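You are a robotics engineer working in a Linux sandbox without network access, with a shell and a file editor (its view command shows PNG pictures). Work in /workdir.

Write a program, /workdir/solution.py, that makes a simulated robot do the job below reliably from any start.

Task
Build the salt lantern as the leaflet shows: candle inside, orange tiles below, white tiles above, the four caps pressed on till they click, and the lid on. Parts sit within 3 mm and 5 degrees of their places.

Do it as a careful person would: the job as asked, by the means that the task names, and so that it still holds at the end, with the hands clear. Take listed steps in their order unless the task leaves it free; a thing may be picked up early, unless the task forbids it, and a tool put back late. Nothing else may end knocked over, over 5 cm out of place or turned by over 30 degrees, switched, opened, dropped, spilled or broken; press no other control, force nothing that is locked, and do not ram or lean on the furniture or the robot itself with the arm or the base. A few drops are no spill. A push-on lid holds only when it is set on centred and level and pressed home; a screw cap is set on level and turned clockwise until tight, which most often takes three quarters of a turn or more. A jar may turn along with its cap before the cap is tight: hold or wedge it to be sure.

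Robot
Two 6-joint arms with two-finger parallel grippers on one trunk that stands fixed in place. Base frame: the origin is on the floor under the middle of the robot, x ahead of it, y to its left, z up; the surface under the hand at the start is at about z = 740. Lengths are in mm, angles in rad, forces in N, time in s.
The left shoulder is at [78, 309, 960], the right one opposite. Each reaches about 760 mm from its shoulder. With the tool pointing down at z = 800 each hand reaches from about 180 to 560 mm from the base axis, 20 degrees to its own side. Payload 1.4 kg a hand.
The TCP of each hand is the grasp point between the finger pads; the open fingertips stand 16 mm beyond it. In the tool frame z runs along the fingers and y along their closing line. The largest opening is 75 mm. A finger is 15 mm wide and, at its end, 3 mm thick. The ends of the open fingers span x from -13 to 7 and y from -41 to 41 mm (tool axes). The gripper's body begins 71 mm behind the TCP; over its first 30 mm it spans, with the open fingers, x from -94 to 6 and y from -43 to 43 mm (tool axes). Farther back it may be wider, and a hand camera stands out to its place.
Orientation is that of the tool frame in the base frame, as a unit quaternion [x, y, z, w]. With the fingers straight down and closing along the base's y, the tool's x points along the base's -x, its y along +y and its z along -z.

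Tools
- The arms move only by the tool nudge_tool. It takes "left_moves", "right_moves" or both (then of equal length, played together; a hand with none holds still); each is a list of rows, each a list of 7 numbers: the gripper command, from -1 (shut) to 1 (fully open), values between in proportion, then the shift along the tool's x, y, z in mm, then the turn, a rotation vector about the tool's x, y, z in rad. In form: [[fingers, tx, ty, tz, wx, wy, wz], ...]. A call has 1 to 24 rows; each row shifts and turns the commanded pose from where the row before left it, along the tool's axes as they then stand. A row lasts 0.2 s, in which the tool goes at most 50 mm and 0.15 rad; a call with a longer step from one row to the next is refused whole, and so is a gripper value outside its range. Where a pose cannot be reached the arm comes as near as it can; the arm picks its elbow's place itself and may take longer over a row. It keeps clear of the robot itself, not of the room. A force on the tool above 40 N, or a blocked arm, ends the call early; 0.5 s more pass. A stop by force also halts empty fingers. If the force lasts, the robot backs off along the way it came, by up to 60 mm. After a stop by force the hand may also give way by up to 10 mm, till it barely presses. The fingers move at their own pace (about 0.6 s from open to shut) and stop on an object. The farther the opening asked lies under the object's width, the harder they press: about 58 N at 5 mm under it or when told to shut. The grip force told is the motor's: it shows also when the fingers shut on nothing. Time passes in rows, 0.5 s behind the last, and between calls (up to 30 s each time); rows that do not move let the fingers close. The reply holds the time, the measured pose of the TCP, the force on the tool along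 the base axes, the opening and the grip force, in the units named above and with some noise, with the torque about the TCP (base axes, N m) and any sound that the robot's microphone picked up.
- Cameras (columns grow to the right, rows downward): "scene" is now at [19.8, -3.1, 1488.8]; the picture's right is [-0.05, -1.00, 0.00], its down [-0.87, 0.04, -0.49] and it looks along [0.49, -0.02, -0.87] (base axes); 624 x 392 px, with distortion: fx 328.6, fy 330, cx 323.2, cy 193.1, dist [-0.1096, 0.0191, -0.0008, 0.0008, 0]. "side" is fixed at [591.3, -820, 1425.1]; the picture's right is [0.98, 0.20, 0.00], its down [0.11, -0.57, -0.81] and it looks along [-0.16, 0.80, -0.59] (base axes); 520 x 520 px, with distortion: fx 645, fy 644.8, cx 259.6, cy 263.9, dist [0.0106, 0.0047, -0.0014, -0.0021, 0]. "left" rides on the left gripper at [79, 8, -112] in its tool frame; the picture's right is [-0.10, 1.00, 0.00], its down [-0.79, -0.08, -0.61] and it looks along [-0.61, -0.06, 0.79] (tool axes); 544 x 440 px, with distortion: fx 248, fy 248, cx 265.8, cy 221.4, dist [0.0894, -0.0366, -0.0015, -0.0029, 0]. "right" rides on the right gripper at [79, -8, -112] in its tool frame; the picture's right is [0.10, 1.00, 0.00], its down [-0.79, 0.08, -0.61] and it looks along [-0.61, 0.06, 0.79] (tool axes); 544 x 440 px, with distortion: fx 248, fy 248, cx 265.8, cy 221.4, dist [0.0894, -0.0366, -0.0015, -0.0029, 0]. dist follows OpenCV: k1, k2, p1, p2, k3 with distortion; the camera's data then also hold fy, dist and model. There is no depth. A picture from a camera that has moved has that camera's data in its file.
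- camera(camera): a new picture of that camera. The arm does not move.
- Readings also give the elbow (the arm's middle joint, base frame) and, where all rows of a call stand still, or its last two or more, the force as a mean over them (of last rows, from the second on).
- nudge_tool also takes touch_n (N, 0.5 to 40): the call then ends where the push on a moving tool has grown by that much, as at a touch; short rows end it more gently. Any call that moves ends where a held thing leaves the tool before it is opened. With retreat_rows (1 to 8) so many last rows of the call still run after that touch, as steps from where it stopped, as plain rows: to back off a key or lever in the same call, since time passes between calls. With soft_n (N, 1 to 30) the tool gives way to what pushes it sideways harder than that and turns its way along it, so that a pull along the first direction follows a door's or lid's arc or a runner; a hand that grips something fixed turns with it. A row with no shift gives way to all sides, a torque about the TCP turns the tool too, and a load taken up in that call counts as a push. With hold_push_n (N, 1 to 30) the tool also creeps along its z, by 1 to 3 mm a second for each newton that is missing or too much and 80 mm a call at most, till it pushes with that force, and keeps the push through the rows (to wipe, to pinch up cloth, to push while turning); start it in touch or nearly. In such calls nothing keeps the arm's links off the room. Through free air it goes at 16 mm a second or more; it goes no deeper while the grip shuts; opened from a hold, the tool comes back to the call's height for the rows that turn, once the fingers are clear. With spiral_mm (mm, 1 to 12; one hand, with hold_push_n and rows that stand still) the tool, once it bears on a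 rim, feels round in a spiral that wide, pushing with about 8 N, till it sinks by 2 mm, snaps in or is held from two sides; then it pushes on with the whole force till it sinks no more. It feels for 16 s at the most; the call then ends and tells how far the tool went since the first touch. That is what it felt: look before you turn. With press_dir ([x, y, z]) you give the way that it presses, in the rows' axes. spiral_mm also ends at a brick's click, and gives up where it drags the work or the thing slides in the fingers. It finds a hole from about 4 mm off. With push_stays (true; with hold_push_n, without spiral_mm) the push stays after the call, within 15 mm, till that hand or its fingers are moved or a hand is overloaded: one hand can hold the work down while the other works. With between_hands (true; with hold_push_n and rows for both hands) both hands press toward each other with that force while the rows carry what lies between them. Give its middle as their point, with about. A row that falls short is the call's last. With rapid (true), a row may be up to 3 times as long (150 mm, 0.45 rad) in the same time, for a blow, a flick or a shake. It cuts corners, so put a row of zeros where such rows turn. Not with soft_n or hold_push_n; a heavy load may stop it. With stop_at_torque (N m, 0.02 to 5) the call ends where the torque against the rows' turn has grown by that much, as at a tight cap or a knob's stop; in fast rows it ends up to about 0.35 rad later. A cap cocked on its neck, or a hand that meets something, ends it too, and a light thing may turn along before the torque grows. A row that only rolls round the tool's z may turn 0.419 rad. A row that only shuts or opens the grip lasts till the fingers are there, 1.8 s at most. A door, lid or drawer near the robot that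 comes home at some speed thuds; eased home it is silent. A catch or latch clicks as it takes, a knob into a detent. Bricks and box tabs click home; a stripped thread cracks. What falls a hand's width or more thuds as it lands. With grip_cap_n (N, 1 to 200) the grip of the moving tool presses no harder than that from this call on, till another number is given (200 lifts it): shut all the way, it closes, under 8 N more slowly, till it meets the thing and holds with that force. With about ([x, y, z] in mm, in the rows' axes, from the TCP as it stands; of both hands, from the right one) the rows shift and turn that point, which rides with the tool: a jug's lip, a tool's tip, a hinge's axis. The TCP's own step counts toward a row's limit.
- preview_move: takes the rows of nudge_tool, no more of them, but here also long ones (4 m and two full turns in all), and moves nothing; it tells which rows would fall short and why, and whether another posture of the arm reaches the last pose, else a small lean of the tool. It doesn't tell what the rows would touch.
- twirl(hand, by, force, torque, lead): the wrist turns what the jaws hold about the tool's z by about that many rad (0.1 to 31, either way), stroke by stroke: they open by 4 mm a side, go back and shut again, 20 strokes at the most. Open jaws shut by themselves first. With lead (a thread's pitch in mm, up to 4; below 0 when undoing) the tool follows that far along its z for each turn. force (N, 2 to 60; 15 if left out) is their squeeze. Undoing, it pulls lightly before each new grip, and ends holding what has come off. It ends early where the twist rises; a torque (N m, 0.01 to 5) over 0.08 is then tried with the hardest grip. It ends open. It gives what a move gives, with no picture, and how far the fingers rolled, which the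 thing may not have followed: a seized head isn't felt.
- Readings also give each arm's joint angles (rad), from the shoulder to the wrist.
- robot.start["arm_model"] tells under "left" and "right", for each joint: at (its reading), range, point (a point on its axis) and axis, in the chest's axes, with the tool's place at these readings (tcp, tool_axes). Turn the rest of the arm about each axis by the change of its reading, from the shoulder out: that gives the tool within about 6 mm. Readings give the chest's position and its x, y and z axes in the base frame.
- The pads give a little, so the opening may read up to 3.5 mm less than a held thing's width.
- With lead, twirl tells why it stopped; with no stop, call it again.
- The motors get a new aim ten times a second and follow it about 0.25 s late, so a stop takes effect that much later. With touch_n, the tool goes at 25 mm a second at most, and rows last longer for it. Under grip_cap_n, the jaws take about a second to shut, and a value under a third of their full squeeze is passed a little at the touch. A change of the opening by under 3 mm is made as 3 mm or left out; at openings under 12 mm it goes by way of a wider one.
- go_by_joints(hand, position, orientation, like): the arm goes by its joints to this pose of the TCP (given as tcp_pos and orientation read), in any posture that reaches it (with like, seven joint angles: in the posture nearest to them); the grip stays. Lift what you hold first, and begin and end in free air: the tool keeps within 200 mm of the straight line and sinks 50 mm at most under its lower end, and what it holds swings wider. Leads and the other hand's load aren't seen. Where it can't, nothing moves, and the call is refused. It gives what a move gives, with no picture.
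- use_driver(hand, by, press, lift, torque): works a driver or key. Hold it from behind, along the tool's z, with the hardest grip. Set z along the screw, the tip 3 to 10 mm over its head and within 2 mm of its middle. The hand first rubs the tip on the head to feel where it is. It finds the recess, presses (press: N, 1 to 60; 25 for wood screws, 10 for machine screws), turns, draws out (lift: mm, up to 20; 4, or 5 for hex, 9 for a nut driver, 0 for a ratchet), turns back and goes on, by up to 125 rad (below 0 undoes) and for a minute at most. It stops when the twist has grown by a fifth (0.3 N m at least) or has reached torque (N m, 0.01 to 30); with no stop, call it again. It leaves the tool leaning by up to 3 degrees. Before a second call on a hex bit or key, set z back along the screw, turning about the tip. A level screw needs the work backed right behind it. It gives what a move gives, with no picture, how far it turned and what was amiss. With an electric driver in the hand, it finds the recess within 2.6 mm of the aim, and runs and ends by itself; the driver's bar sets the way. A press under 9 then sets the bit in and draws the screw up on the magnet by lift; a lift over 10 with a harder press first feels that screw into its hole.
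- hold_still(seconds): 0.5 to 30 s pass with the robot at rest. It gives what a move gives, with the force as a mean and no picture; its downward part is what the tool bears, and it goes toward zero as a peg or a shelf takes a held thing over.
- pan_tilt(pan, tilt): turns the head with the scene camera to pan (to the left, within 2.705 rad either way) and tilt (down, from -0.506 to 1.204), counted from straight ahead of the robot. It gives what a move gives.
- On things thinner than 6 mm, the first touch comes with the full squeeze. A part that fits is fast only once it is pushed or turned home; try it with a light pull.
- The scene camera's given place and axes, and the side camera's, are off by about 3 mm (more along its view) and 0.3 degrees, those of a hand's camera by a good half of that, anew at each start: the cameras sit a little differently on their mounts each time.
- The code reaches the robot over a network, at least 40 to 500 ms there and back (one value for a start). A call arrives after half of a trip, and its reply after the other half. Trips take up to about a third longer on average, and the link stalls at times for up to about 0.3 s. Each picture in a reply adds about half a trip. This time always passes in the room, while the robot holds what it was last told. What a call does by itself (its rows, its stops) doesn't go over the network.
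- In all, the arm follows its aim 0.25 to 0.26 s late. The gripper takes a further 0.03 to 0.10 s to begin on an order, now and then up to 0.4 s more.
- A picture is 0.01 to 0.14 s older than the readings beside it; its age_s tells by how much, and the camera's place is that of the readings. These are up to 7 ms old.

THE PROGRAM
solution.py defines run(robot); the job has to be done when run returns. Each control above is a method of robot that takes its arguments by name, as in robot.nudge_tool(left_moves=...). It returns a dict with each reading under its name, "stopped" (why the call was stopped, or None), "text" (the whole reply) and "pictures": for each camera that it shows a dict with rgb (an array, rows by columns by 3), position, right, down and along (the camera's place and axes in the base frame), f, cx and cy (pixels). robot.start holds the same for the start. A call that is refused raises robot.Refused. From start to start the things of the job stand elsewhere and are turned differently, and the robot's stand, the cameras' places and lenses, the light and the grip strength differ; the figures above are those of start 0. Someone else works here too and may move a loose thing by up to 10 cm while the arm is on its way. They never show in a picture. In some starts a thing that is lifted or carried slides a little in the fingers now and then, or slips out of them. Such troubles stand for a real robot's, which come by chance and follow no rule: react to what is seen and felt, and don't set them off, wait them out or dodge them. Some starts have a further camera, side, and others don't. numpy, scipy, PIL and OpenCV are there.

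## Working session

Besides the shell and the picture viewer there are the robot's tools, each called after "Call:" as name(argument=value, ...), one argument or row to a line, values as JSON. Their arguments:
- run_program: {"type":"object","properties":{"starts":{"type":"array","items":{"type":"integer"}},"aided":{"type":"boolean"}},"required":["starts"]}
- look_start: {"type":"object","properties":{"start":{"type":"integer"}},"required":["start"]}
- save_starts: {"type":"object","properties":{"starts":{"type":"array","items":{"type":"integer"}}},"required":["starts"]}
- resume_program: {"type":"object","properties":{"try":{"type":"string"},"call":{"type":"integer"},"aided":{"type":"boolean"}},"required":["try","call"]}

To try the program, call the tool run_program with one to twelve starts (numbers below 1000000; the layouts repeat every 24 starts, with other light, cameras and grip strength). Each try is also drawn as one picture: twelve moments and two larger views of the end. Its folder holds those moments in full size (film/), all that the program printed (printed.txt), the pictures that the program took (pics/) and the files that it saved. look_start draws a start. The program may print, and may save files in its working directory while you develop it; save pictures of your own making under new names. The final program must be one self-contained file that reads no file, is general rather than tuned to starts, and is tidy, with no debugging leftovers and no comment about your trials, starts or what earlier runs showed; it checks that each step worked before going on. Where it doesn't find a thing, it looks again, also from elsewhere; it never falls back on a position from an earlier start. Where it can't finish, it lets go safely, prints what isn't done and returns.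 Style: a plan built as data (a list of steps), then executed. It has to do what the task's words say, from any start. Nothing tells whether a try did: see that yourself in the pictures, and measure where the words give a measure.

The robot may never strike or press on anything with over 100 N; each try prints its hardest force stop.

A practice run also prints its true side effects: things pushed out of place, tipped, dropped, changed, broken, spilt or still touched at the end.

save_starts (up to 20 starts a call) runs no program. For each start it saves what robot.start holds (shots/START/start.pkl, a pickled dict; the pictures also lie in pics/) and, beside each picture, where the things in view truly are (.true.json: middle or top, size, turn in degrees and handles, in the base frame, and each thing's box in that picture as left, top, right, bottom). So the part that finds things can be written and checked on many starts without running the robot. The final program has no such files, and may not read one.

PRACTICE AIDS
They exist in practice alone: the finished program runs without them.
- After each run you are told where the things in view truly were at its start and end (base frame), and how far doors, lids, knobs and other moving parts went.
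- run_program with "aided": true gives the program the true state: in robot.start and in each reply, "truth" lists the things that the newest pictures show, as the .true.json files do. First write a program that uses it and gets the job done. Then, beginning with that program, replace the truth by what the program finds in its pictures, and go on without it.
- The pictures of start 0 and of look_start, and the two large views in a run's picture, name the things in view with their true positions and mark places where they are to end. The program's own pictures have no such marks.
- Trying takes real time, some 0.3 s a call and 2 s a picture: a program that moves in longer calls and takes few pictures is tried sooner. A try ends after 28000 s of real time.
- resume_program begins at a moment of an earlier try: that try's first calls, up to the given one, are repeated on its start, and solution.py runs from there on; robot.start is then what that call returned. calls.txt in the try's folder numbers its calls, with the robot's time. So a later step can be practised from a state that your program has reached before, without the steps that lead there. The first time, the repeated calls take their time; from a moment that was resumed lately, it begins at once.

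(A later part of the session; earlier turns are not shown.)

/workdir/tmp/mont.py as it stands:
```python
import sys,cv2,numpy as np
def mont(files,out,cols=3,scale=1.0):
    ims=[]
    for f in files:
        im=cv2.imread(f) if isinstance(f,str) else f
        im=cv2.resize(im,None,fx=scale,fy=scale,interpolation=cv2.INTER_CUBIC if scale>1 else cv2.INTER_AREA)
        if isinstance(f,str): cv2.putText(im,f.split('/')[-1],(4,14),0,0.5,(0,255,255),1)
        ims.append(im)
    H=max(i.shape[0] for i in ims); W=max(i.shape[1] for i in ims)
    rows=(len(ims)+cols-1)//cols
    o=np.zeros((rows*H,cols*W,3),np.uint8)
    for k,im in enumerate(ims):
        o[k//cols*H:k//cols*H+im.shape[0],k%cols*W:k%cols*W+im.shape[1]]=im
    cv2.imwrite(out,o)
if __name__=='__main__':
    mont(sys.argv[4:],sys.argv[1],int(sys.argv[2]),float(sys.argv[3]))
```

View /workdir/tmp/ends_032.png

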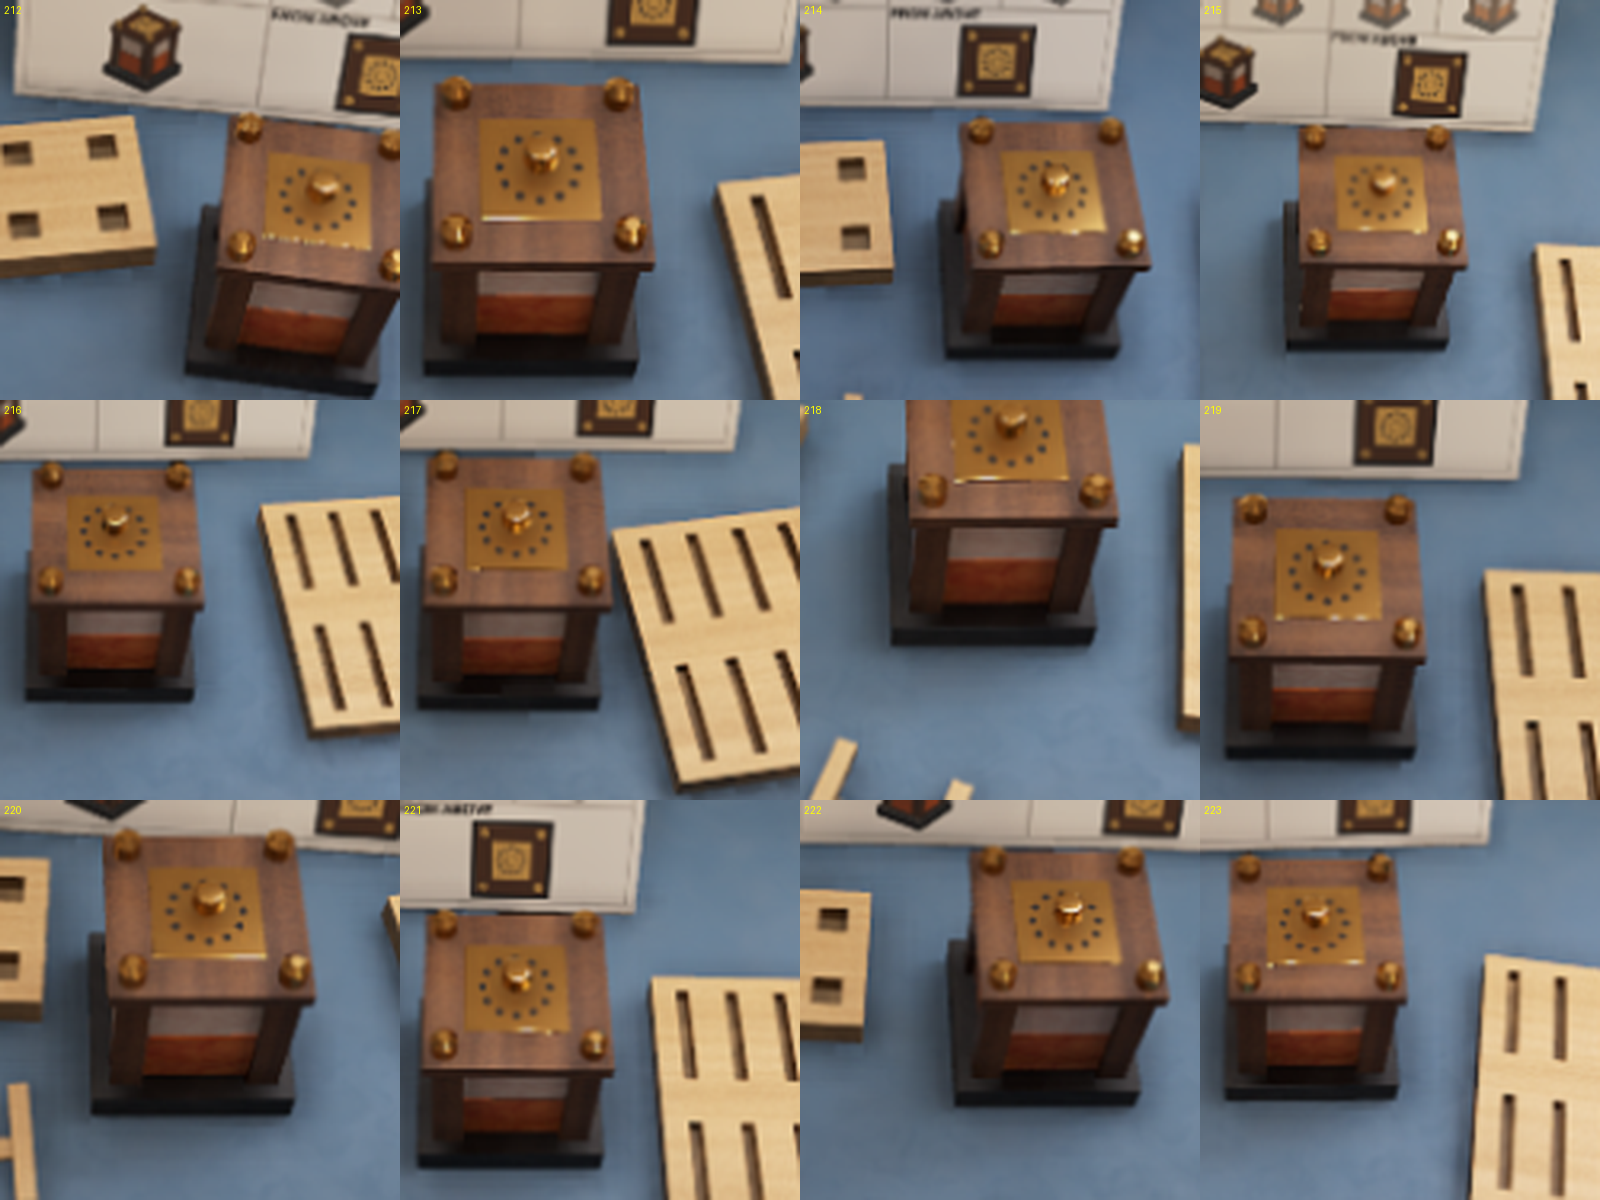

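View /workdir/tmp/ends_032_wide.png

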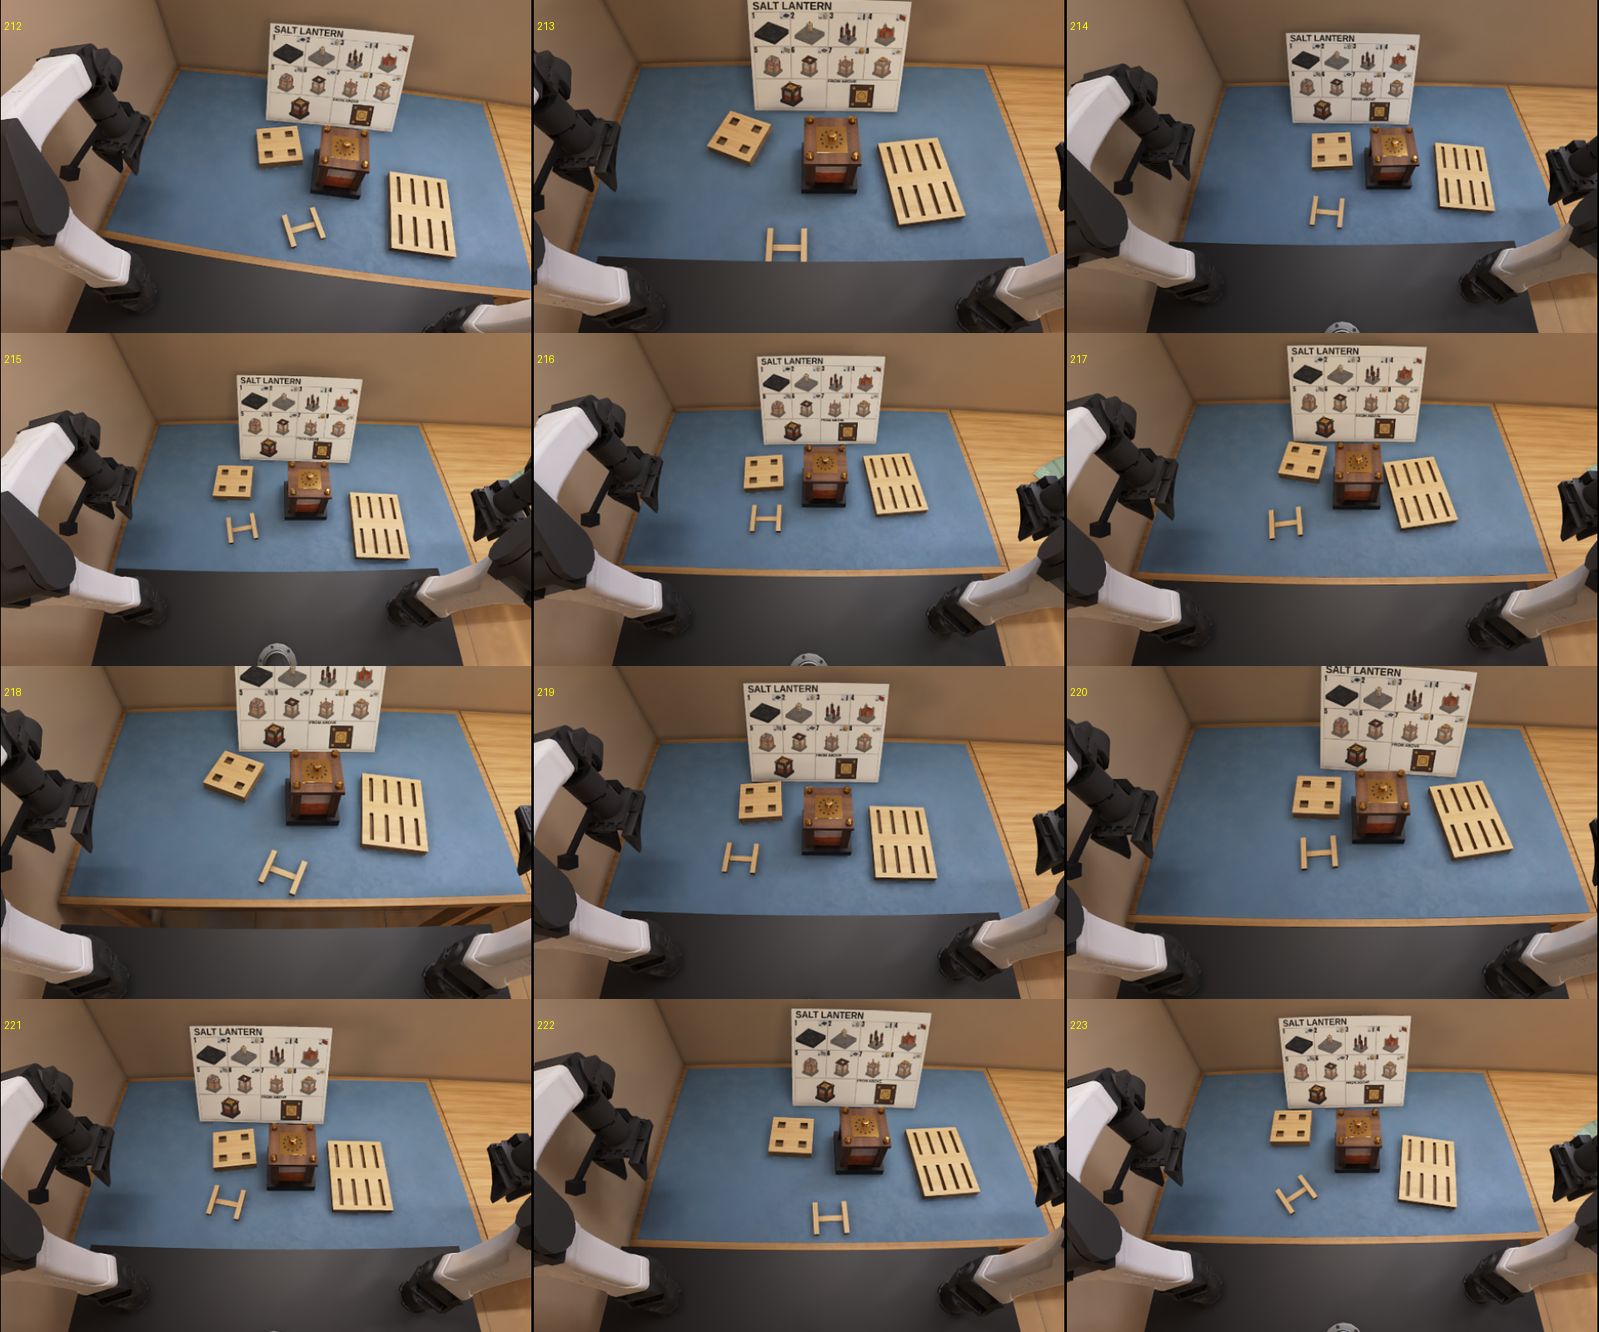

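```bash
cd /workdir; cat src/b_shapes.py | sed -n 95,230p; cat tmp/up.py; ls runs/032_start223/pics | wc -l; ls runs/032_start223/pics | head -4
```

```text
        return np.concatenate(edges)

    def depth(self, eye, rays, skin=0.15):
        """How far each unit ray from the eye runs before it enters the part."""
        slope = 1 / np.where(abs(rays) < 1e-9, 1e-9, rays)
        a = (self.boxes[:, None, 0] + skin - eye) * slope
        b = (self.boxes[:, None, 1] - skin - eye) * slope
        enter, leave = list(np.minimum(a, b).max(2)), list(np.maximum(a, b).min(2))
        for x, y, radius, low, high in self.rods:
            away = eye[:2] - (x, y)
            flat, along = (rays[:, :2] ** 2).sum(1) + 1e-12, rays[:, :2] @ away
            root = np.sqrt(np.maximum(along ** 2 - flat * (away @ away - (radius - 2 * skin) ** 2), 0))
            a, b = (low + skin - eye[2]) * slope[:, 2], (high - skin - eye[2]) * slope[:, 2]
            enter.append(np.maximum((-along - root) / flat, np.minimum(a, b)))
            leave.append(np.minimum((-along + root) / flat, np.maximum(a, b)))
        enter, leave = np.array(enter), np.array(leave)
        return np.where((enter < leave) & (leave > 0), enter, np.inf).min(0, initial=np.inf)


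def box_points(low, high, gap):
    """Points on the faces of a box."""
    axes = [np.linspace(a, b, int(np.ceil((b - a) / gap)) + 1) for a, b in zip(low, high)]
    points = np.stack(np.meshgrid(*axes), -1).reshape(-1, 3)
    return points[((points == low) | (points == high)).any(1)]


def base_shape():
    sockets = [rectangle(11.55, 11.55, a * SOCKET, b * SOCKET) for a, b in CORNERS]
    edges = prism(rectangle(69.9, 69.9), 0, BASE_TOP) + [ring(circle(20), BASE_TOP)]
    edges += [ring(circle(20), RECESS_FLOOR)] + [ring(socket, BASE_TOP) for socket in sockets]
    boxes = [box(69.9, 69.9, 0, SOCKET_FLOOR)] + four_ways(5.675, 69.9, 0, BASE_TOP, 64.225, 0)
    boxes += four_ways(24.95, 35.45, 0, BASE_TOP, 44.95, 0) + four_ways(3, 3, 0, BASE_TOP, 17.3, 17.3)
    return Shape("slate", edges, boxes, bulk=[box(70, 70, 0, BASE_TOP)])


def post_shape():
    w, g, d = 10.85, 4.5, 6.0
    outline = [(-w, -w), (w, -w), (w, -g), (d, -g), (d, g), (w, g),
               (w, w), (g, w), (g, d), (-g, d), (-g, w), (-w, w)]
    boxes = [((x0, y0, 0), (x1, y1, POST_LENGTH)) for x0, y0, x1, y1
             in ((-w, -w, d, d), (-w, -w, w, -g), (-w, -w, -g, w), (g, g, w, w))]
    return Shape("walnut", prism(outline, 0, POST_LENGTH) + [ring(circle(2.2, -2, -2, 8), PIN_TOP)],
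                 boxes, [(-2, -2, 3, POST_LENGTH, PIN_TOP)],
                 [box(11, 11, 0, POST_LENGTH), box(3, 3, POST_LENGTH, PIN_TOP, -2, -2)], mass=0.04)


def frame_shape():
    edges = prism(rectangle(63, 63), 0, FRAME_HEIGHT) + prism(rectangle(30, 30), 0, FRAME_HEIGHT)[:2]
    edges += [ring(circle(4.1, a * PIN, b * PIN, 12), FRAME_HEIGHT) for a, b in CORNERS]
    return Shape("walnut", edges, four_ways(16.5, 63, 0, FRAME_HEIGHT, 46.5, 0), mass=0.09)


def lid_shape():
    dots = [ring(circle(2.62, x, y, 8), 9.45) for x, y in circle(22.46, count=12)]
    return Shape("brass", [ring(rectangle(34.9, 34.9), 8.9), ring(circle(8.35), 30)] + dots,
                 [box(34.9, 34.9, PLUG_HEIGHT, 8.9), box(29, 29, 0, PLUG_HEIGHT)],
                 [(0, 0, 9.85, 18.5, 29.8)], mass=0.2)


def block_shape(colour, a, b, height, mass=0.0):
    return Shape(colour, prism(rectangle(a, b), 0, height), [box(a, b, 0, height)], mass=mass)


SHAPES = {
    "plate": Shape("any", [], [box(125, 435, 797, 853, 45)]),
    "leaflet": Shape("any", [], [box(40, LEAFLET[0] + 8, 0, LEAFLET[1] + 8, 36)]),
    "base": base_shape(),
    "holder": block_shape("wood", 65, 65, 28.9),
    "rack": block_shape("wood", 114.9, 84.9, 25),
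    "stand": Shape("wood", [], [box(48, 48, 0, STAND_HEIGHT - 0.5)]),
    "post": post_shape(),
    "orange tile": block_shape("orange", 39.9, 3.7, TILE_HEIGHT, 0.07),
    "white tile": block_shape("white", 39.9, 3.7, TILE_HEIGHT, 0.07),
    "frame": frame_shape(),
    "lid": lid_shape(),
    "candle": Shape("white", [ring(circle(19), 0), ring(circle(19), 43.4)],
                    rods=[(0, 0, 19, 0, 43.4), (0, 0, 3.8, 43.4, 52.5), (0, 0, 2.6, 52.5, 60.5)],
                    bulk=[box(19, 19, 0, 44), box(4, 4, 44, 62)], mass=0.04),
    "cap": Shape("brass", [ring(circle(9, count=16), 0), ring(circle(9, count=16), 11.9),
                           ring(circle(4, count=12), 17), ring(circle(3.7, count=12), 0)],
                 rods=[(0, 0, 9, 0, 11.9), (0, 0, 6.5, 11.9, 14.5), (0, 0, 4, 14.5, 17)],
                 bulk=[box(9, 9, 0, 17)], mass=0.03),
}

FULL_OPENING = 75.0
# A finger in slices along the tool's z: z, near x, far x, thickness.
FINGER = np.array([(16.5, 6.5, 3, 2.7), (14, 6.7, -7.5, 3.1), (4.6, 7, -17.5, 4.6), (-12.7, 7.7, -30, 7.3),
                   (-34, 7.9, -52, 16.3), (-45, 8, -72, 21), (-51, 8, -93, 23.5), (-71, 10, -94, 25)])
FINGER_OUTLINE = np.array([(7.8, 21, -45.6), (7.7, 7.3, -12.75), (6.6, 2.75, 16.65), (5.9, 0.05, 16.5),
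                           (-7.5, 0.25, 13.9), (-17.5, 0.7, 4.6), (-37, 1.15, -23.1)])
PALM = (-94, -50, -101), (10, 50, -71)
# The forearm's far end and the motor that stands out from the wrist, by the number of their links.
ARM_SPHERES = {2: np.array([(t * FOREARM[0], 0, t * FOREARM[1], 45) for t in np.linspace(0.4, 1, 5)]),
               3: np.array([(45, 0, -30, 35), (58, 0, -WRIST, 42)])}
SIGHT_LINE = np.linspace((0, 0, 12, 0), (79, 0, -112, 0), 16)
# The robot's plate, mast and shoulders, with the margin that it keeps to them.
ROBOT_BODY = np.array([box(124, 458, 700, 858, 44), box(70, 300, 850, 1500, -7),
                       box(66, 66, 850, 1045, 60, 300), box(66, 66, 850, 1045, 60, -300)], float)


def fingers_shape(width):
    """The outline that a hand's camera sees of its own fingers."""
    outline = FINGER_OUTLINE + [0, width / 2, 0]
    edges = np.stack([outline[:-1], outline[1:]], 1)
    return Shape("slate", [edges, edges * [1, -1, 1]], [PALM])


def finger_slices(width):
    """Corner points of each slice of each finger, in the tool's axes."""
    return np.array([[[(x, sign * (width / 2 + y), z) for x in (near, far) for y in (0, thick)]
                      for z, near, far, thick in FINGER] for sign in (1, -1)])


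@functools.lru_cache(None)
def hand_spheres(side, width):
    """The hand as spheres (x, y, z, radius) in the tool's axes."""
    points = [box_points(*PALM, 13)]
    for z in (16.5, 14, 9, 3, -4, -12, -21, -31, -39, -46, -51, -61):
        near, far, thick = (np.interp(-z, -FINGER[:, 0], FINGER[:, i]) for i in (1, 2, 3))
        points += [[(x, sign * (width / 2 + y), z)] for sign in (1, -1) for y in (0, thick)
                   for x in np.linspace(far, near, int((near - far) / 9) + 2)]
    points.append([(x, y, z) for x, z in ((10, -60), (10, -66), (10, -77), (10, -90))
                   for y in np.linspace(-40, 40, 13)])
    points = np.concatenate(points)
    camera = np.array([86, 8 * SIDES[side], -121])
    bar = [(*(camera + t * ((-10, 0, -135) - camera)), 7) for t in np.linspace(0.2, 1, 8)]
    wrist = [(-44, 0, z, 42) for z in (-120, -160, -200)]
    return np.r_[np.c_[points, np.zeros(len(points))], [(*camera, 18)], bar, wrist]
import sys,glob
from mont import mont
fs=[]
for a in sys.argv[1:]:
    if '_' in a: run=a
    else: fs+=glob.glob('/workdir/runs/%s/pics/%03d_*.png'%(run.replace('_','_start'),int(a)))
mont(fs,'/workdir/tmp/m.png',3 if len(fs)>4 else 2)
482
000_left.json
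000_left.png
000_right.json
000_right.png
```

View /workdir/runs/032_start223/film.png

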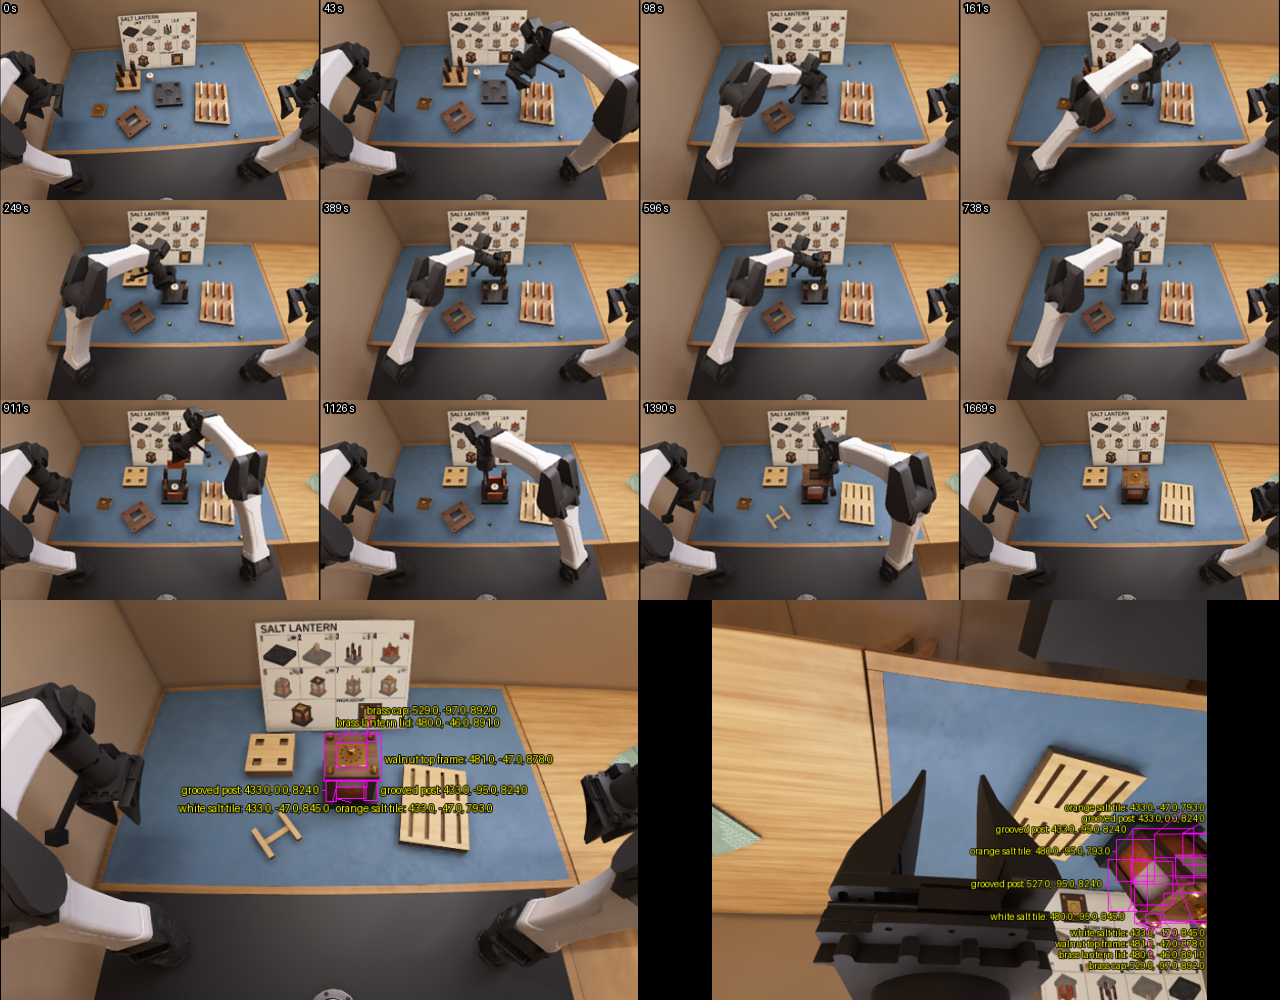

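```bash
cd /workdir && ls runs/032_start223/pics | grep png | tr '\n' ' ' | cut -c1-1800; echo; cat runs/032_start223/pics/$(ls runs/032_start223/pics | grep json | sed -n 60p) | tr -d ' \n' | cut -c1-600; echo; awk '$2>300 && $2<700 {printf "%s:%s:%s ", $1, int($2), substr($4,1,3)}' runs/032_start223/calls.txt | cut -c1-4500
```

```text
000_left.png 000_right.png 000_scene.png 000_side.png 006_scene.png 010_left.png 014_left.png 018_left.png 025_right.png 028_right.png 032_right.png 039_left.png 042_left.png 047_left.png 050_left.png 053_left.png 057_left.png 059_left.png 080_left.png 084_left.png 087_left.png 091_left.png 093_left.png 097_left.png 100_left.png 103_left.png 114_left.png 117_left.png 121_left.png 124_left.png 126_left.png 130_left.png 135_left.png 137_left.png 142_left.png 149_left.png 156_left.png 165_left.png 167_left.png 170_left.png 182_left.png 186_left.png 190_left.png 193_left.png 195_left.png 198_left.png 203_left.png 205_left.png 209_left.png 216_left.png 219_left.png 226_left.png 228_left.png 232_left.png 238_left.png 245_left.png 251_left.png 258_left.png 260_left.png 266_left.png 270_left.png 273_left.png 280_left.png 285_left.png 292_left.png 299_left.png 305_left.png 307_left.png 312_left.png 319_left.png 322_left.png 324_left.png 326_left.png 329_left.png 334_left.png 337_left.png 343_left.png 349_left.png 356_left.png 364_left.png 366_left.png 371_left.png 377_left.png 383_left.png 390_left.png 397_left.png 399_left.png 403_left.png 410_left.png 413_left.png 419_left.png 429_left.png 433_left.png 436_left.png 440_left.png 442_left.png 445_left.png 449_left.png 451_left.png 461_left.png 466_right.png 470_right.png 472_right.png 475_right.png 478_right.png 480_right.png 485_right.png 487_right.png 498_right.png 501_right.png 504_right.png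 506_right.png 509_right.png 513_right.png 515_right.png 518_right.png 521_right.png 530_right.png 534_right.png 537_right.png 539_right.png 541_right.png 544_right.png 549_right.png 551_right.png 554_right.png 557_right.png 561_right.png 569_right.png 571_right.png 578_right.png 582_right.png 587_right.png 589_right.png 597_right.png 603_

{"position":[546.2,56.4,836.3],"right":[0.9926,-0.0845,0.0863],"down":[-0.0739,0.1403,0.9874],"along":[-0.0956,-0.9865,0.1329],"f":248.0,"cx":265.8,"cy":221.4,"fy":248.0,"dist":[0.0894,-0.0366,-0.0015,-0.0029,0],"model":"radial","age_s":0.026}

170:300:nud 171:300:cam 172:303:nud 173:306:nud 174:309:nud 175:309:cam 176:312:nud 177:314:nud 178:316:nud 179:319:nud 180:321:nud 181:321:cam 182:325:nud 183:328:nud 184:328:cam 185:331:nud 186:334:nud 187:336:nud 188:337:nud 189:338:go_ 190:338:cam 191:342:nud 192:342:cam 193:346:nud 194:348:nud 195:348:cam 196:352:nud 197:353:nud 198:355:nud 199:358:nud 200:361:nud 201:361:cam 202:364:nud 203:366:nud 204:368:nud 205:371:nud 206:373:nud 207:373:cam 208:376:nud 209:378:nud 210:380:nud 211:383:nud 212:385:nud 213:385:cam 214:388:nud 215:392:nud 216:393:nud 217:395:nud 218:396:go_ 219:396:cam 220:399:nud 221:400:cam 222:403:nud 223:405:nud 224:408:nud 225:410:nud 226:410:cam 227:413:nud 228:416:nud 229:418:nud 230:419:cam 231:423:nud 232:425:nud 233:425:cam 234:428:nud 235:430:nud 236:432:nud 237:435:nud 238:438:nud 239:438:cam 240:441:nud 241:443:nud 242:446:nud 243:448:nud 244:448:cam 245:451:nud 246:453:nud 247:455:nud 248:458:nud 249:460:nud 250:460:cam 251:464:nud 252:467:nud 253:468:nud 254:469:nud 255:471:nud 256:472:nud 257:472:cam 258:479:nud 259:485:nud 260:486:nud 261:487:go_ 262:487:cam 263:490:nud 264:490:cam 265:493:nud 266:494:nud 267:496:nud 268:497:nud 269:497:cam 270:499:nud 271:500:nud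 272:502:nud 273:504:nud 274:505:go_ 275:505:cam 276:507:nud 277:509:nud 278:509:cam 279:511:nud 280:511:cam 281:513:nud 282:513:cam 283:515:nud 284:517:nud 285:517:cam 286:523:nud 287:529:nud 288:530:nud 289:531:go_ 290:531:cam 291:534:nud 292:535:cam 293:538:nud 294:540:nud 295:542:nud 296:545:nud 297:547:nud 298:547:cam 299:550:nud 300:552:nud 301:554:nud 302:557:nud 303:559:nud 304:559:cam 305:562:nud 306:564:nud 307:566:nud 308:569:nud 309:571:nud 310:572:cam 311:575:nud 312:577:nud 313:578:nud 314:582:nud 315:583:nud 316:585:nud 317:586:go_ 318:586:cam 319:590:nud 320:590:cam 321:593:nud 322:596:nud 323:598:nud 324:598:cam 325:601:nud 326:603:nud 327:605:nud 328:608:nud 329:611:nud 330:611:cam 331:614:nud 332:616:nud 333:618:nud 334:621:nud 335:623:nud 336:623:cam 337:626:nud 338:628:nud 339:630:nud 340:633:nud 341:635:nud 342:636:cam 343:639:nud 344:641:nud 345:644:nud 346:645:nud 347:647:nud 348:648:go_ 349:648:cam 350:651:nud 351:652:cam 352:655:nud 353:658:nud 354:660:nud 355:660:cam 356:663:nud 357:665:nud 358:667:nud 359:670:nud 360:672:nud 361:673:cam 362:677:nud 363:679:nud 364:679:cam 365:682:nud 366:684:nud 367:686:nud 368:689:nud 369:691:nud 370:692:cam 371:695:nud 372:698:nud 
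```

```bash
cd /workdir && cat src/i_hand.py src/j_run.py
```

```text
# ---------------------------------------------------------------- taking and putting

NUDGED = spread(4, 4, 0.1, 0.05, 0.05, 4)
# Where to peck, ahead and aside: a hand's camera is least sure along its own line of sight.
PECKS = [[(0, 0), (0, 0), (-1.3, 0), (1.3, 0)], [(0, 0), (-2.5, 0), (2.5, 0), (-1, 0.8), (-1, -0.8)],
         [(0, 0), (-4, 0), (4, 0), (1, 0.8), (1, -0.8), (-5.5, 0), (5.5, 0)]]
PUSHES = (6, 11, 15, 19, 23, 27, 32, 37)
SWINGS = np.outer(range(6, 43, 6), (1, -1)).ravel() * DEG


class Carry:
    """One move of one part. aim() tells where it is to end; heights are counted from there.

    As a context, it frees the hand when the move goes wrong.
    """

    def __init__(self, rig, move, aim):
        self.rig, self.world, self.aim = rig, rig.world, aim
        self.thing, self.side, self.grip, self.grasp = move.thing, move.side, move.grip, move.grasp
        self.handling, self.lifted = HANDLING[self.thing.kind], False
        self.world.relabel(self.thing, move.alike)

    def __enter__(self):
        return self

    def __exit__(self, kind, *_):
        if kind:
            self.give_up()

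    def fail(self, what):
        raise Trouble(f"the {self.thing.kind} {what}")

    def tool_on_part(self, away=0.0):
        return backed_off(self.world.pose(self.thing) @ self.grasp, away)

    def tool_at(self, height, aside=(0, 0)):
        tool = self.aim() @ inverse(self.world.local(self.thing))
        across = tool[:3, 1] * [1, 1, 0]
        return shift(*aside[0] * np.cross(across, UP) + aside[1] * across + (0, 0, height)) @ tool

    def height(self):
        return self.world.pose(self.thing)[2, 3] - self.aim()[2, 3]

    def pads(self):
        """The frame of the pads in the held part's axes."""
        return inverse(self.world.local(self.thing)) @ shift(*self.grip.pad)

    def above_pads(self):
        """How far the held part rises above the middle of the pads."""
        return ((self.thing.shape.skin - self.pads()[:3, 3]) @ self.world.pose(self.thing)[2, :3]).max()

    def sight(self, least=0.45):
        """Makes sure with a new picture that the part lies where the hand expects it."""
        world, thing = self.world, self.thing
        view = self.rig.look(self.side, but=[thing])
        about = inverse(world.pose(thing)) @ shift(*apply(world.pose(thing), thing.shape.centre))
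        if world.fit_moved(view, thing, NUDGED, about) is None and thing.seen > 8 and thing.fit < least:
            world.lose(thing)
            self.fail("isn't where it was")

    def check_width(self):
        if abs(self.world.arms[self.side].width - self.grip.width + 1) > 3.5:
            self.fail("isn't held properly")

    def check_hold(self, doubt=1.5):
        """Sees anew how the part lies in the fingers, and where all else is; tells how far it slid."""
        world, thing = self.world, self.thing
        view = self.rig.look(self.side)
        self.check_width()
        up, before = world.pose(thing)[2, :3], world.local(thing)
        slips = [shift(*-up * slide) for slide in np.arange(0, self.above_pads() + 12, 5)]
        world.fit_moved(view, thing, self.handling.slip, self.pads(), slips, doubt)
        return np.linalg.norm((world.local(thing) - before)[:3, 3])

    def check_depth(self):
        if self.above_pads() < -4:
            self.fail("hangs by the fingertips")

    def check_level(self):
        """Makes sure that the part hasn't swung in the fingers, as it may if one of its corners stays behind."""
        world, thing, pivot = self.world, self.thing, self.pads()
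        pivot[:3, 3] = pivot[:3, 3].clip(thing.shape.low, thing.shape.high)
        before, swings = world.local(thing), pivot @ turn(Y, SWINGS) @ inverse(pivot)
        world.fit_moved(self.rig.picture(self.side), thing, self.handling.slip, pivot, swings, doubt=2)
        if lean_of(inverse(before) @ world.local(thing)) > 4.5 * DEG:
            self.fail("has swung in the fingers")

    def reach(self):
        """Brings the open fingers round the part."""
        rig, side = self.rig, self.side
        rig.park(other_side(side))
        rig.opening[side] = self.grip.opening
        rig.travel(side, self.tool_on_part(APPROACH))
        self.sight()
        rig.glide(side, self.tool_on_part(12), rest=0)
        rig.creep(side, self.tool_on_part(), 3)
        self.sight(0.2)
        if rig.settle(side, self.tool_on_part(), 1.3, self.grip.pad):
            self.sight(0.2)

    def take(self):
        """Grips the part and lifts it clear."""
        rig, world, side, thing = self.rig, self.world, self.side, self.thing
        self.reach()
        rig.grip(side, 0)
        world.take(thing, side, self.grasp @ shift(*self.grip.pad), round_one=thing.kind in ("candle", "cap", "lid"))
        rig.heard = ""
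        self.check_hold(doubt=6)
        self.lifted = True
        rig.rise(side)
        world.loosen(thing, spread(0.15, 0.1, 0.15, 0.3, 0.3, 0.3), self.pads())
        self.check_hold()

    def insert(self):
        """Pecks gently at the seat's mouth till the part sinks in, and lowers it home."""
        rig, side, entry = self.rig, self.side, self.handling.entry
        for pecks in PECKS:
            self.check_depth()
            rig.travel(side, self.tool_at(entry + HOVER))
            self.check_hold()
            for aside in pecks:
                rig.creep(side, self.tool_at(entry + 4, aside), 4)
                if self.check_hold(doubt=4) > 3:
                    break
                self.check_depth()
                rig.settle(side, self.tool_at(entry + 4, aside), 1.2, self.world.local(self.thing)[:3, 3])
                rig.creep(side, self.tool_at(entry - 4.5, aside), 8, force=(0, 0, -self.handling.peck))
                if self.height() < entry - 3.5 and self.sink():
                    return
            rig.creep(side, self.tool_at(entry + 8), 4, calm=False)
            self.world.loosen(self.thing, self.handling.slip / 2, self.pads())
        self.fail("didn't go in")

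    def sink(self):
        """Lowers the part, step by step, as far as the fingers can follow it; tells whether it went."""
        rig, side = self.rig, self.side
        fall = falls(side, self.grip, self.tool_at(0)[None], rig.obstacles(side), self.handling.fall)[0]
        for step, goal in enumerate(np.arange(self.handling.entry - 17, fall + 2, -14)):
            if step < 2:
                self.check_level()
            rig.creep(side, self.tool_at(goal), 3)
            if self.height() > goal + 8:
                return False
        for push in (2, 6):
            goal = fall or -push
            rig.creep(side, self.tool_at(goal), int(abs(self.height() - goal) / 6) + 3)
            if self.height() < fall + 2:
                break
        return self.height() < fall + 12

    def press(self, most, click):
        """Presses the part home, harder and harder, up to a force or till it clicks."""
        def clicked():
            return click and re.search("heard.*(snap|click)", self.rig.heard)

        for force in PUSHES:
            if force <= most and not clicked():
                self.rig.creep(self.side, self.tool_at(-1), 4, force=(0, 0, -force))
                self.check_width()
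        self.rig.creep(self.side, self.tool_at(0), 5, force=(0, 0, -2))
        if click and not clicked():
            self.fail("didn't click")

    def lay(self):
        """Sets the part down on the table."""
        rig, side = self.rig, self.side
        rig.travel(side, self.tool_at(HOVER))
        self.check_hold()
        rig.creep(side, self.tool_at(5), 4)
        self.check_hold(doubt=4)
        rig.creep(side, self.tool_at(-2), 5)
        self.release()
        self.world.put(self.thing, on_table(self.thing.kind, self.world.pose(self.thing)), ON_TABLE / 2)
        self.thing.astray = lean_of(self.aim()) > 0.1
        self.sight()

    def release(self):
        self.rig.grip(self.side, self.grip.opening)
        self.world.let_go(self.thing)
        self.rig.rise(self.side)

    def lay_anywhere(self):
        """Sets the part down on a free spot, in a stance that the grasp allows."""
        rig, kind, tool = self.rig, self.thing.kind, self.world.tool(self.side)
        places = (table_places(kind, rig.standing())[:, None] @ self.handling.alike).reshape(-1, 4, 4)
        for ends in (shift(z=up) @ places for up in (0, 4, 10, 20)):
            tools = ends @ inverse(self.world.local(self.thing))
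            cost = rate_tools(rig, self.side, self.grip, tools, rig.standing())[0]
            cost += np.linalg.norm(tools[:, :3, 3] - tool[:3, 3], axis=1) / 100 + 10 * (abs(ends[:, 2, 2]) < 0.5)
            if cost.min(initial=NO_WAY) < NO_WAY:
                self.aim = ends[cost.argmin()].copy
                return self.lay()
        return self.fail("can't be set down anywhere")

    def give_up(self):
        """Sets down what the fingers still hold, or else notes that it is lost, and draws the hand back."""
        rig, world, side, thing = self.rig, self.world, self.side, self.thing
        for _ in range(3):
            with contextlib.suppress(Trouble, rig.robot.Refused):
                if thing.hand and self.lifted:
                    rig.grip(side, 0)
                    self.check_width()
                    with contextlib.suppress(Trouble):
                        rig.rise(side)
                    self.check_hold()
                    self.lay_anywhere()
        if thing.hand:
            world.lose(thing)
            rig.opening[side] = max(self.grip.opening, min(FULL_OPENING, world.arms[side].width + 12))
        with contextlib.suppress(Trouble):
            rig.grip(side, rig.opening[side])
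            if world.tool(side)[2, 3] < TABLE + 200:
                rig.rise(side)


# ---------------------------------------------------------------- the plan

@dataclass(eq=False)
class Step:
    """Parts of one kind go into their seats, which are given in the base's axes."""
    task: str
    kind: str
    seats: list
    play: np.ndarray            # how loosely a part sits there
    guides: tuple = (None, (), 0)   # the kind of part that guides it in, at which of its points, and at how many
    push: float = 0.0           # the most that it is pressed home with, in N
    click: bool = False


def four_seats(x, y, z):
    return [turn(Z, quarter * np.pi / 2) @ shift(x, y, z) for quarter in range(4)]


GROOVES = ("post", ((8.4, 0, POST_LENGTH), (0, 8.4, POST_LENGTH)))
PINS = ("post", ((-2, -2, PIN_TOP),))
OPENING = ("frame", ((30, 0, FRAME_HEIGHT), (-30, 0, FRAME_HEIGHT)))
PLAN = [
    Step("set the candle into the base", "candle", [shift(z=RECESS_FLOOR)],
         play=spread(0.5, 0.5, 0.5, 0.3, 0.3, 1), push=23),
    Step("stand the posts in their sockets", "post", four_seats(-SOCKET, -SOCKET, SOCKET_FLOOR),
         play=spread(0.45, 0.45, 0.1, 0.15, 0.15, 1.5), push=6),
    Step("slide the orange tiles in", "orange tile", four_seats(0, SOCKET, BASE_TOP),
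         play=spread(0.6, 0.6, 0.1, 0.7, 0.1, 0.6), guides=(*GROOVES, 2)),
    Step("slide the white tiles in", "white tile", four_seats(0, SOCKET, BASE_TOP + TILE_HEIGHT),
         play=spread(0.6, 0.6, 0.1, 0.7, 0.1, 0.6), guides=(*GROOVES, 2)),
    Step("lay the frame on the pins", "frame", [shift(z=FRAME_SEAT)],
         play=spread(0.8, 0.8, 0.1, 0.1, 0.1, 0.8), guides=(*PINS, 4)),
    Step("press the caps on", "cap", four_seats(PIN, PIN, FRAME_TOP),
         play=spread(0.8, 0.8, 0.2, 0.3, 0.3, 1), guides=(*PINS, 1), push=37, click=True),
    Step("put the lid on", "lid", [shift(z=FRAME_TOP - PLUG_HEIGHT)],
         play=spread(0.9, 0.9, 0.1, 0.1, 0.1, 1.2), guides=(*OPENING, 2), push=11),
]
PLAY = {step.kind: step.play for step in PLAN}


def built_in(world, kind):
    return [thing for thing in world.of_kind(kind) if thing.seat is not None]


def empty_seats(world, step):
    return [seat for seat in step.seats
            if all(np.linalg.norm((seat - thing.seat)[:3, 3]) > 1 for thing in built_in(world, step.kind))]


def true_seat(world, step, seat):
    """Where a seat is in the room, given where the parts that guide into it really stand."""
    base, (kind, points, count) = world.base_pose(), step.guides
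    if not kind:
        return base @ seat
    pairs = [(apply(inverse(seat) @ thing.seat, point), apply(inverse(base @ seat) @ world.pose(thing), point))
             for thing in built_in(world, kind) for point in points]
    pairs.sort(key=lambda pair: np.linalg.norm(pair[0][:2]))
    meant, found = (np.array(side)[:, :2] @ (1, 1j) for side in zip(*pairs[:count]))
    offset = (found - meant).mean()
    return base @ seat @ spot(offset.real, offset.imag, 0, np.angle(np.vdot(meant, found - found.mean())) * (count > 1))


def reseat(world):
    """Forgets where within their play the built-in parts stood, since a touch may have moved them."""
    for thing in world.things:
        if thing.seat is not None:
            world.put(thing, thing.seat, PLAY[thing.kind], world.of_kind("base")[0])


def loose(world, kind):
    return [thing for thing in world.of_kind(kind) if thing.seat is None]


def gather(rig, step):
    """Makes sure that a part is known for each empty seat of a step."""
    while len(rig.world.of_kind(step.kind)) < len(step.seats):
        seek(rig, step.kind, [] if step.push else empty_seats(rig.world, step))


def set_aside(rig, move):
    with Carry(rig, move, lambda: move.target) as carry:
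        carry.take()
        carry.lay()


def build_in(rig, step, move):
    """Takes a part to its seat, and sees that it sits there."""
    world = rig.world
    with Carry(rig, move, lambda: true_seat(world, step, move.target)) as carry:
        carry.take()
        carry.insert()
        if step.push:
            carry.press(step.push, step.click)
        carry.release()
    move.thing.seat, move.thing.astray = move.target, False
    reseat(world)
    view = rig.look(move.side, but=[move.thing])
    if not sits(world, view, move.thing) or (move.thing.sought and step.kind == "post"):
        look_closer(rig, move.thing)


def sits(world, view, thing):
    """Whether a picture shows a part in its seat."""
    stuck = [shift(z=up) for up in (0, 7, 14, 24)]
    moved = world.fit_moved(view, thing, spread(1, 1, 3, 1, 1, 1), jumps=stuck, doubt=3)
    return moved is not None and mismatch(thing.kind, world.pose(thing), world.base_pose() @ thing.seat) < 3


def look_closer(rig, thing):
    """Settles from several sides whether a part is in its seat."""
    point = apply(rig.world.base_pose() @ thing.seat, thing.shape.centre)
    rig.world.lose(thing)
    found = examine(rig, thing.kind, point, [thing.seat])
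    if not found or found.seat is None:
        raise Trouble(f"the {thing.kind} doesn't sit in its place")


def advance(rig, step):
    """Makes one move toward the end of a step; a part that lies astray goes first."""
    gather(rig, step)
    parts, seats, base = loose(rig.world, step.kind), empty_seats(rig.world, step), rig.world.base_pose()
    astray = [part for part in parts if part.astray]
    in_the_way = any(np.linalg.norm((rig.world.pose(part) - base)[:2, 3]) < 100 for part in astray)
    for first in (astray, [] if in_the_way else parts):
        move = first and direct_move(rig, parts, seats, base, first)
        if move:
            return build_in(rig, step, move)
        for part in first:
            move = detour(rig, part, base @ np.array(seats))
            if move:
                return set_aside(rig, move)
    if parts:
        rig.world.lose((astray + parts)[0])
        raise Trouble(f"no {step.kind} can be taken where it is")


def make_way(rig):
    """Moves aside the caps and the lid, where the lantern would stand in the way of taking them."""
    world = rig.world
    for step in PLAN:
        gather(rig, step)
    lantern = [Obstacle(world.base_pose(), np.array([box(70, 70, 0, FRAME_TOP + 17)]))]
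    built_by_then = [thing for step in PLAN[:-2] for thing in world.of_kind(step.kind)]
    for step in PLAN[-2:]:
        for thing in loose(world, step.kind):
            later = rig.standing(without=built_by_then + loose(world, step.kind)) + lantern
            if rate_grasps(rig, step.kind, world.pose(thing), later)[0].min() > 12:
                move = detour(rig, thing, world.base_pose() @ np.array(step.seats), lantern)
                if move:
                    set_aside(rig, move)


def persist(rig, action, *arguments, tries=10):
    """Does something, and begins it anew, a little differently each time, if it goes wrong."""
    for attempt in range(tries):
        rig.unease = 2.0 * min(attempt, 5)
        try:
            return action(rig, *arguments)
        except (Trouble, rig.robot.Refused) as trouble:
            print(f"Setback: {trouble}.")
    raise Trouble("too many setbacks in a row")


def carry_out(rig, step):
    for _ in range(len(step.seats) + 12):
        if not empty_seats(rig.world, step):
            return
        persist(rig, advance, step)
    raise Trouble("too many moves")


def run(robot):
    rig, to_do = Rig(robot), list(PLAN)
    try:
        persist(rig, survey, tries=2)
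        persist(rig, make_way, tries=6)
        while to_do:
            carry_out(rig, to_do[0])
            print(f"Done: {to_do.pop(0).task}.")
    except Trouble as trouble:
        print(f"Not done ({trouble}): {'; '.join(step.task for step in to_do)}.")
    for side in SIDES:
        with contextlib.suppress(Trouble):
            persist(rig, Rig.park, side, tries=2)
```

```bash
cd /workdir/tmp && python3 up.py 032_223 198 205 209 232 251 266 280 356 410 && cp m.png m223.png; cd ..; ls runs/032_start222/pics | grep png | tr '\n' ' ' | cut -c700-2300 | sed 's/.png//g'; echo; awk '$2>400 && $2<900 && $4!="nudge_tool" {printf "%s:%s:%s ", $1, int($2), substr($4,1,3)}' runs/032_start222/calls.txt | cut -c1-2500
```

```text
t 228_right 239_right 242_right 246_right 248_right 250_right 253_right 257_right 260_right 262_right 264_right 274_right 278_right 281_right 286_right 289_right 292_right 294_right 305_scene 309_right 313_right 316_right 320_right 323_right 325_right 327_right 330_right 333_right 335_right 337_right 340_right 350_right 353_right 356_right 359_right 362_right 366_right 368_right 370_right 372_right 382_right 385_right 388_right 391_right 393_right 396_right 400_right 402_right 404_right 406_right 415_right 418_right 422_right 424_right 426_right 429_right 433_right 435_right 437_right 439_right 447_right 450_right 453_right 455_right 457_right 460_right 464_right 466_right 468_right 471_right 478_right 481_right 484_right 486_right 489_right 493_right 498_right 500_right 505_right 511_right 514_right 516_right 519_right 523_right 526_right 531_right 533_right 540_right 543_right 546_right 548_right 551_right 554_right 557_right 561_right 563_right 570_right 574_right 577_right 579_right 582_right 587_right 589_right 592_right 598_right 601_right 604_right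 606_right 609_right 613_right 615_right 627_right 630_right 633_right

200:401:cam 202:412:go_ 203:413:cam 206:417:cam 208:420:cam 210:422:cam 213:426:cam 216:435:go_ 217:435:cam 219:439:cam 221:442:cam 223:445:cam 232:462:cam 235:474:go_ 236:475:cam 238:482:go_ 239:482:cam 242:493:go_ 243:493:cam 245:503:go_ 246:504:cam 249:508:cam 251:510:cam 260:525:go_ 261:525:cam 264:534:go_ 265:535:cam 268:543:go_ 269:544:cam 271:551:go_ 272:551:cam 274:563:go_ 275:564:cam 278:568:cam 280:571:cam 282:573:cam 285:577:cam 287:584:go_ 288:584:cam 290:587:cam 292:591:cam 294:594:cam 304:612:cam 306:620:go_ 307:621:cam 310:625:cam 312:627:cam 315:631:cam 318:641:go_ 319:641:cam 321:644:cam 323:648:cam 325:651:cam 334:667:cam 336:675:go_ 337:675:cam 340:679:cam 343:684:cam 345:686:cam 348:690:cam 350:696:go_ 351:697:cam 353:700:cam 355:704:cam 357:707:cam 366:723:cam 368:730:go_ 369:730:cam 372:734:cam 374:737:cam 376:739:cam 379:743:cam 382:753:go_ 383:753:cam 385:756:cam 387:760:cam 389:763:cam 396:775:cam 398:783:go_ 399:783:cam 402:788:cam 404:790:cam 406:793:cam 409:797:cam 412:805:go_ 413:806:cam 415:809:cam 417:813:cam 419:815:cam 426:827:cam 428:835:go_ 429:835:cam 432:839:cam 434:841:cam 437:845:cam 441:850:cam 444:860:go_ 445:861:cam 447:864:cam 452:872:cam 457:880:go_ 458:880:cam 461:885:cam 463:887:cam 466:891:cam 
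```

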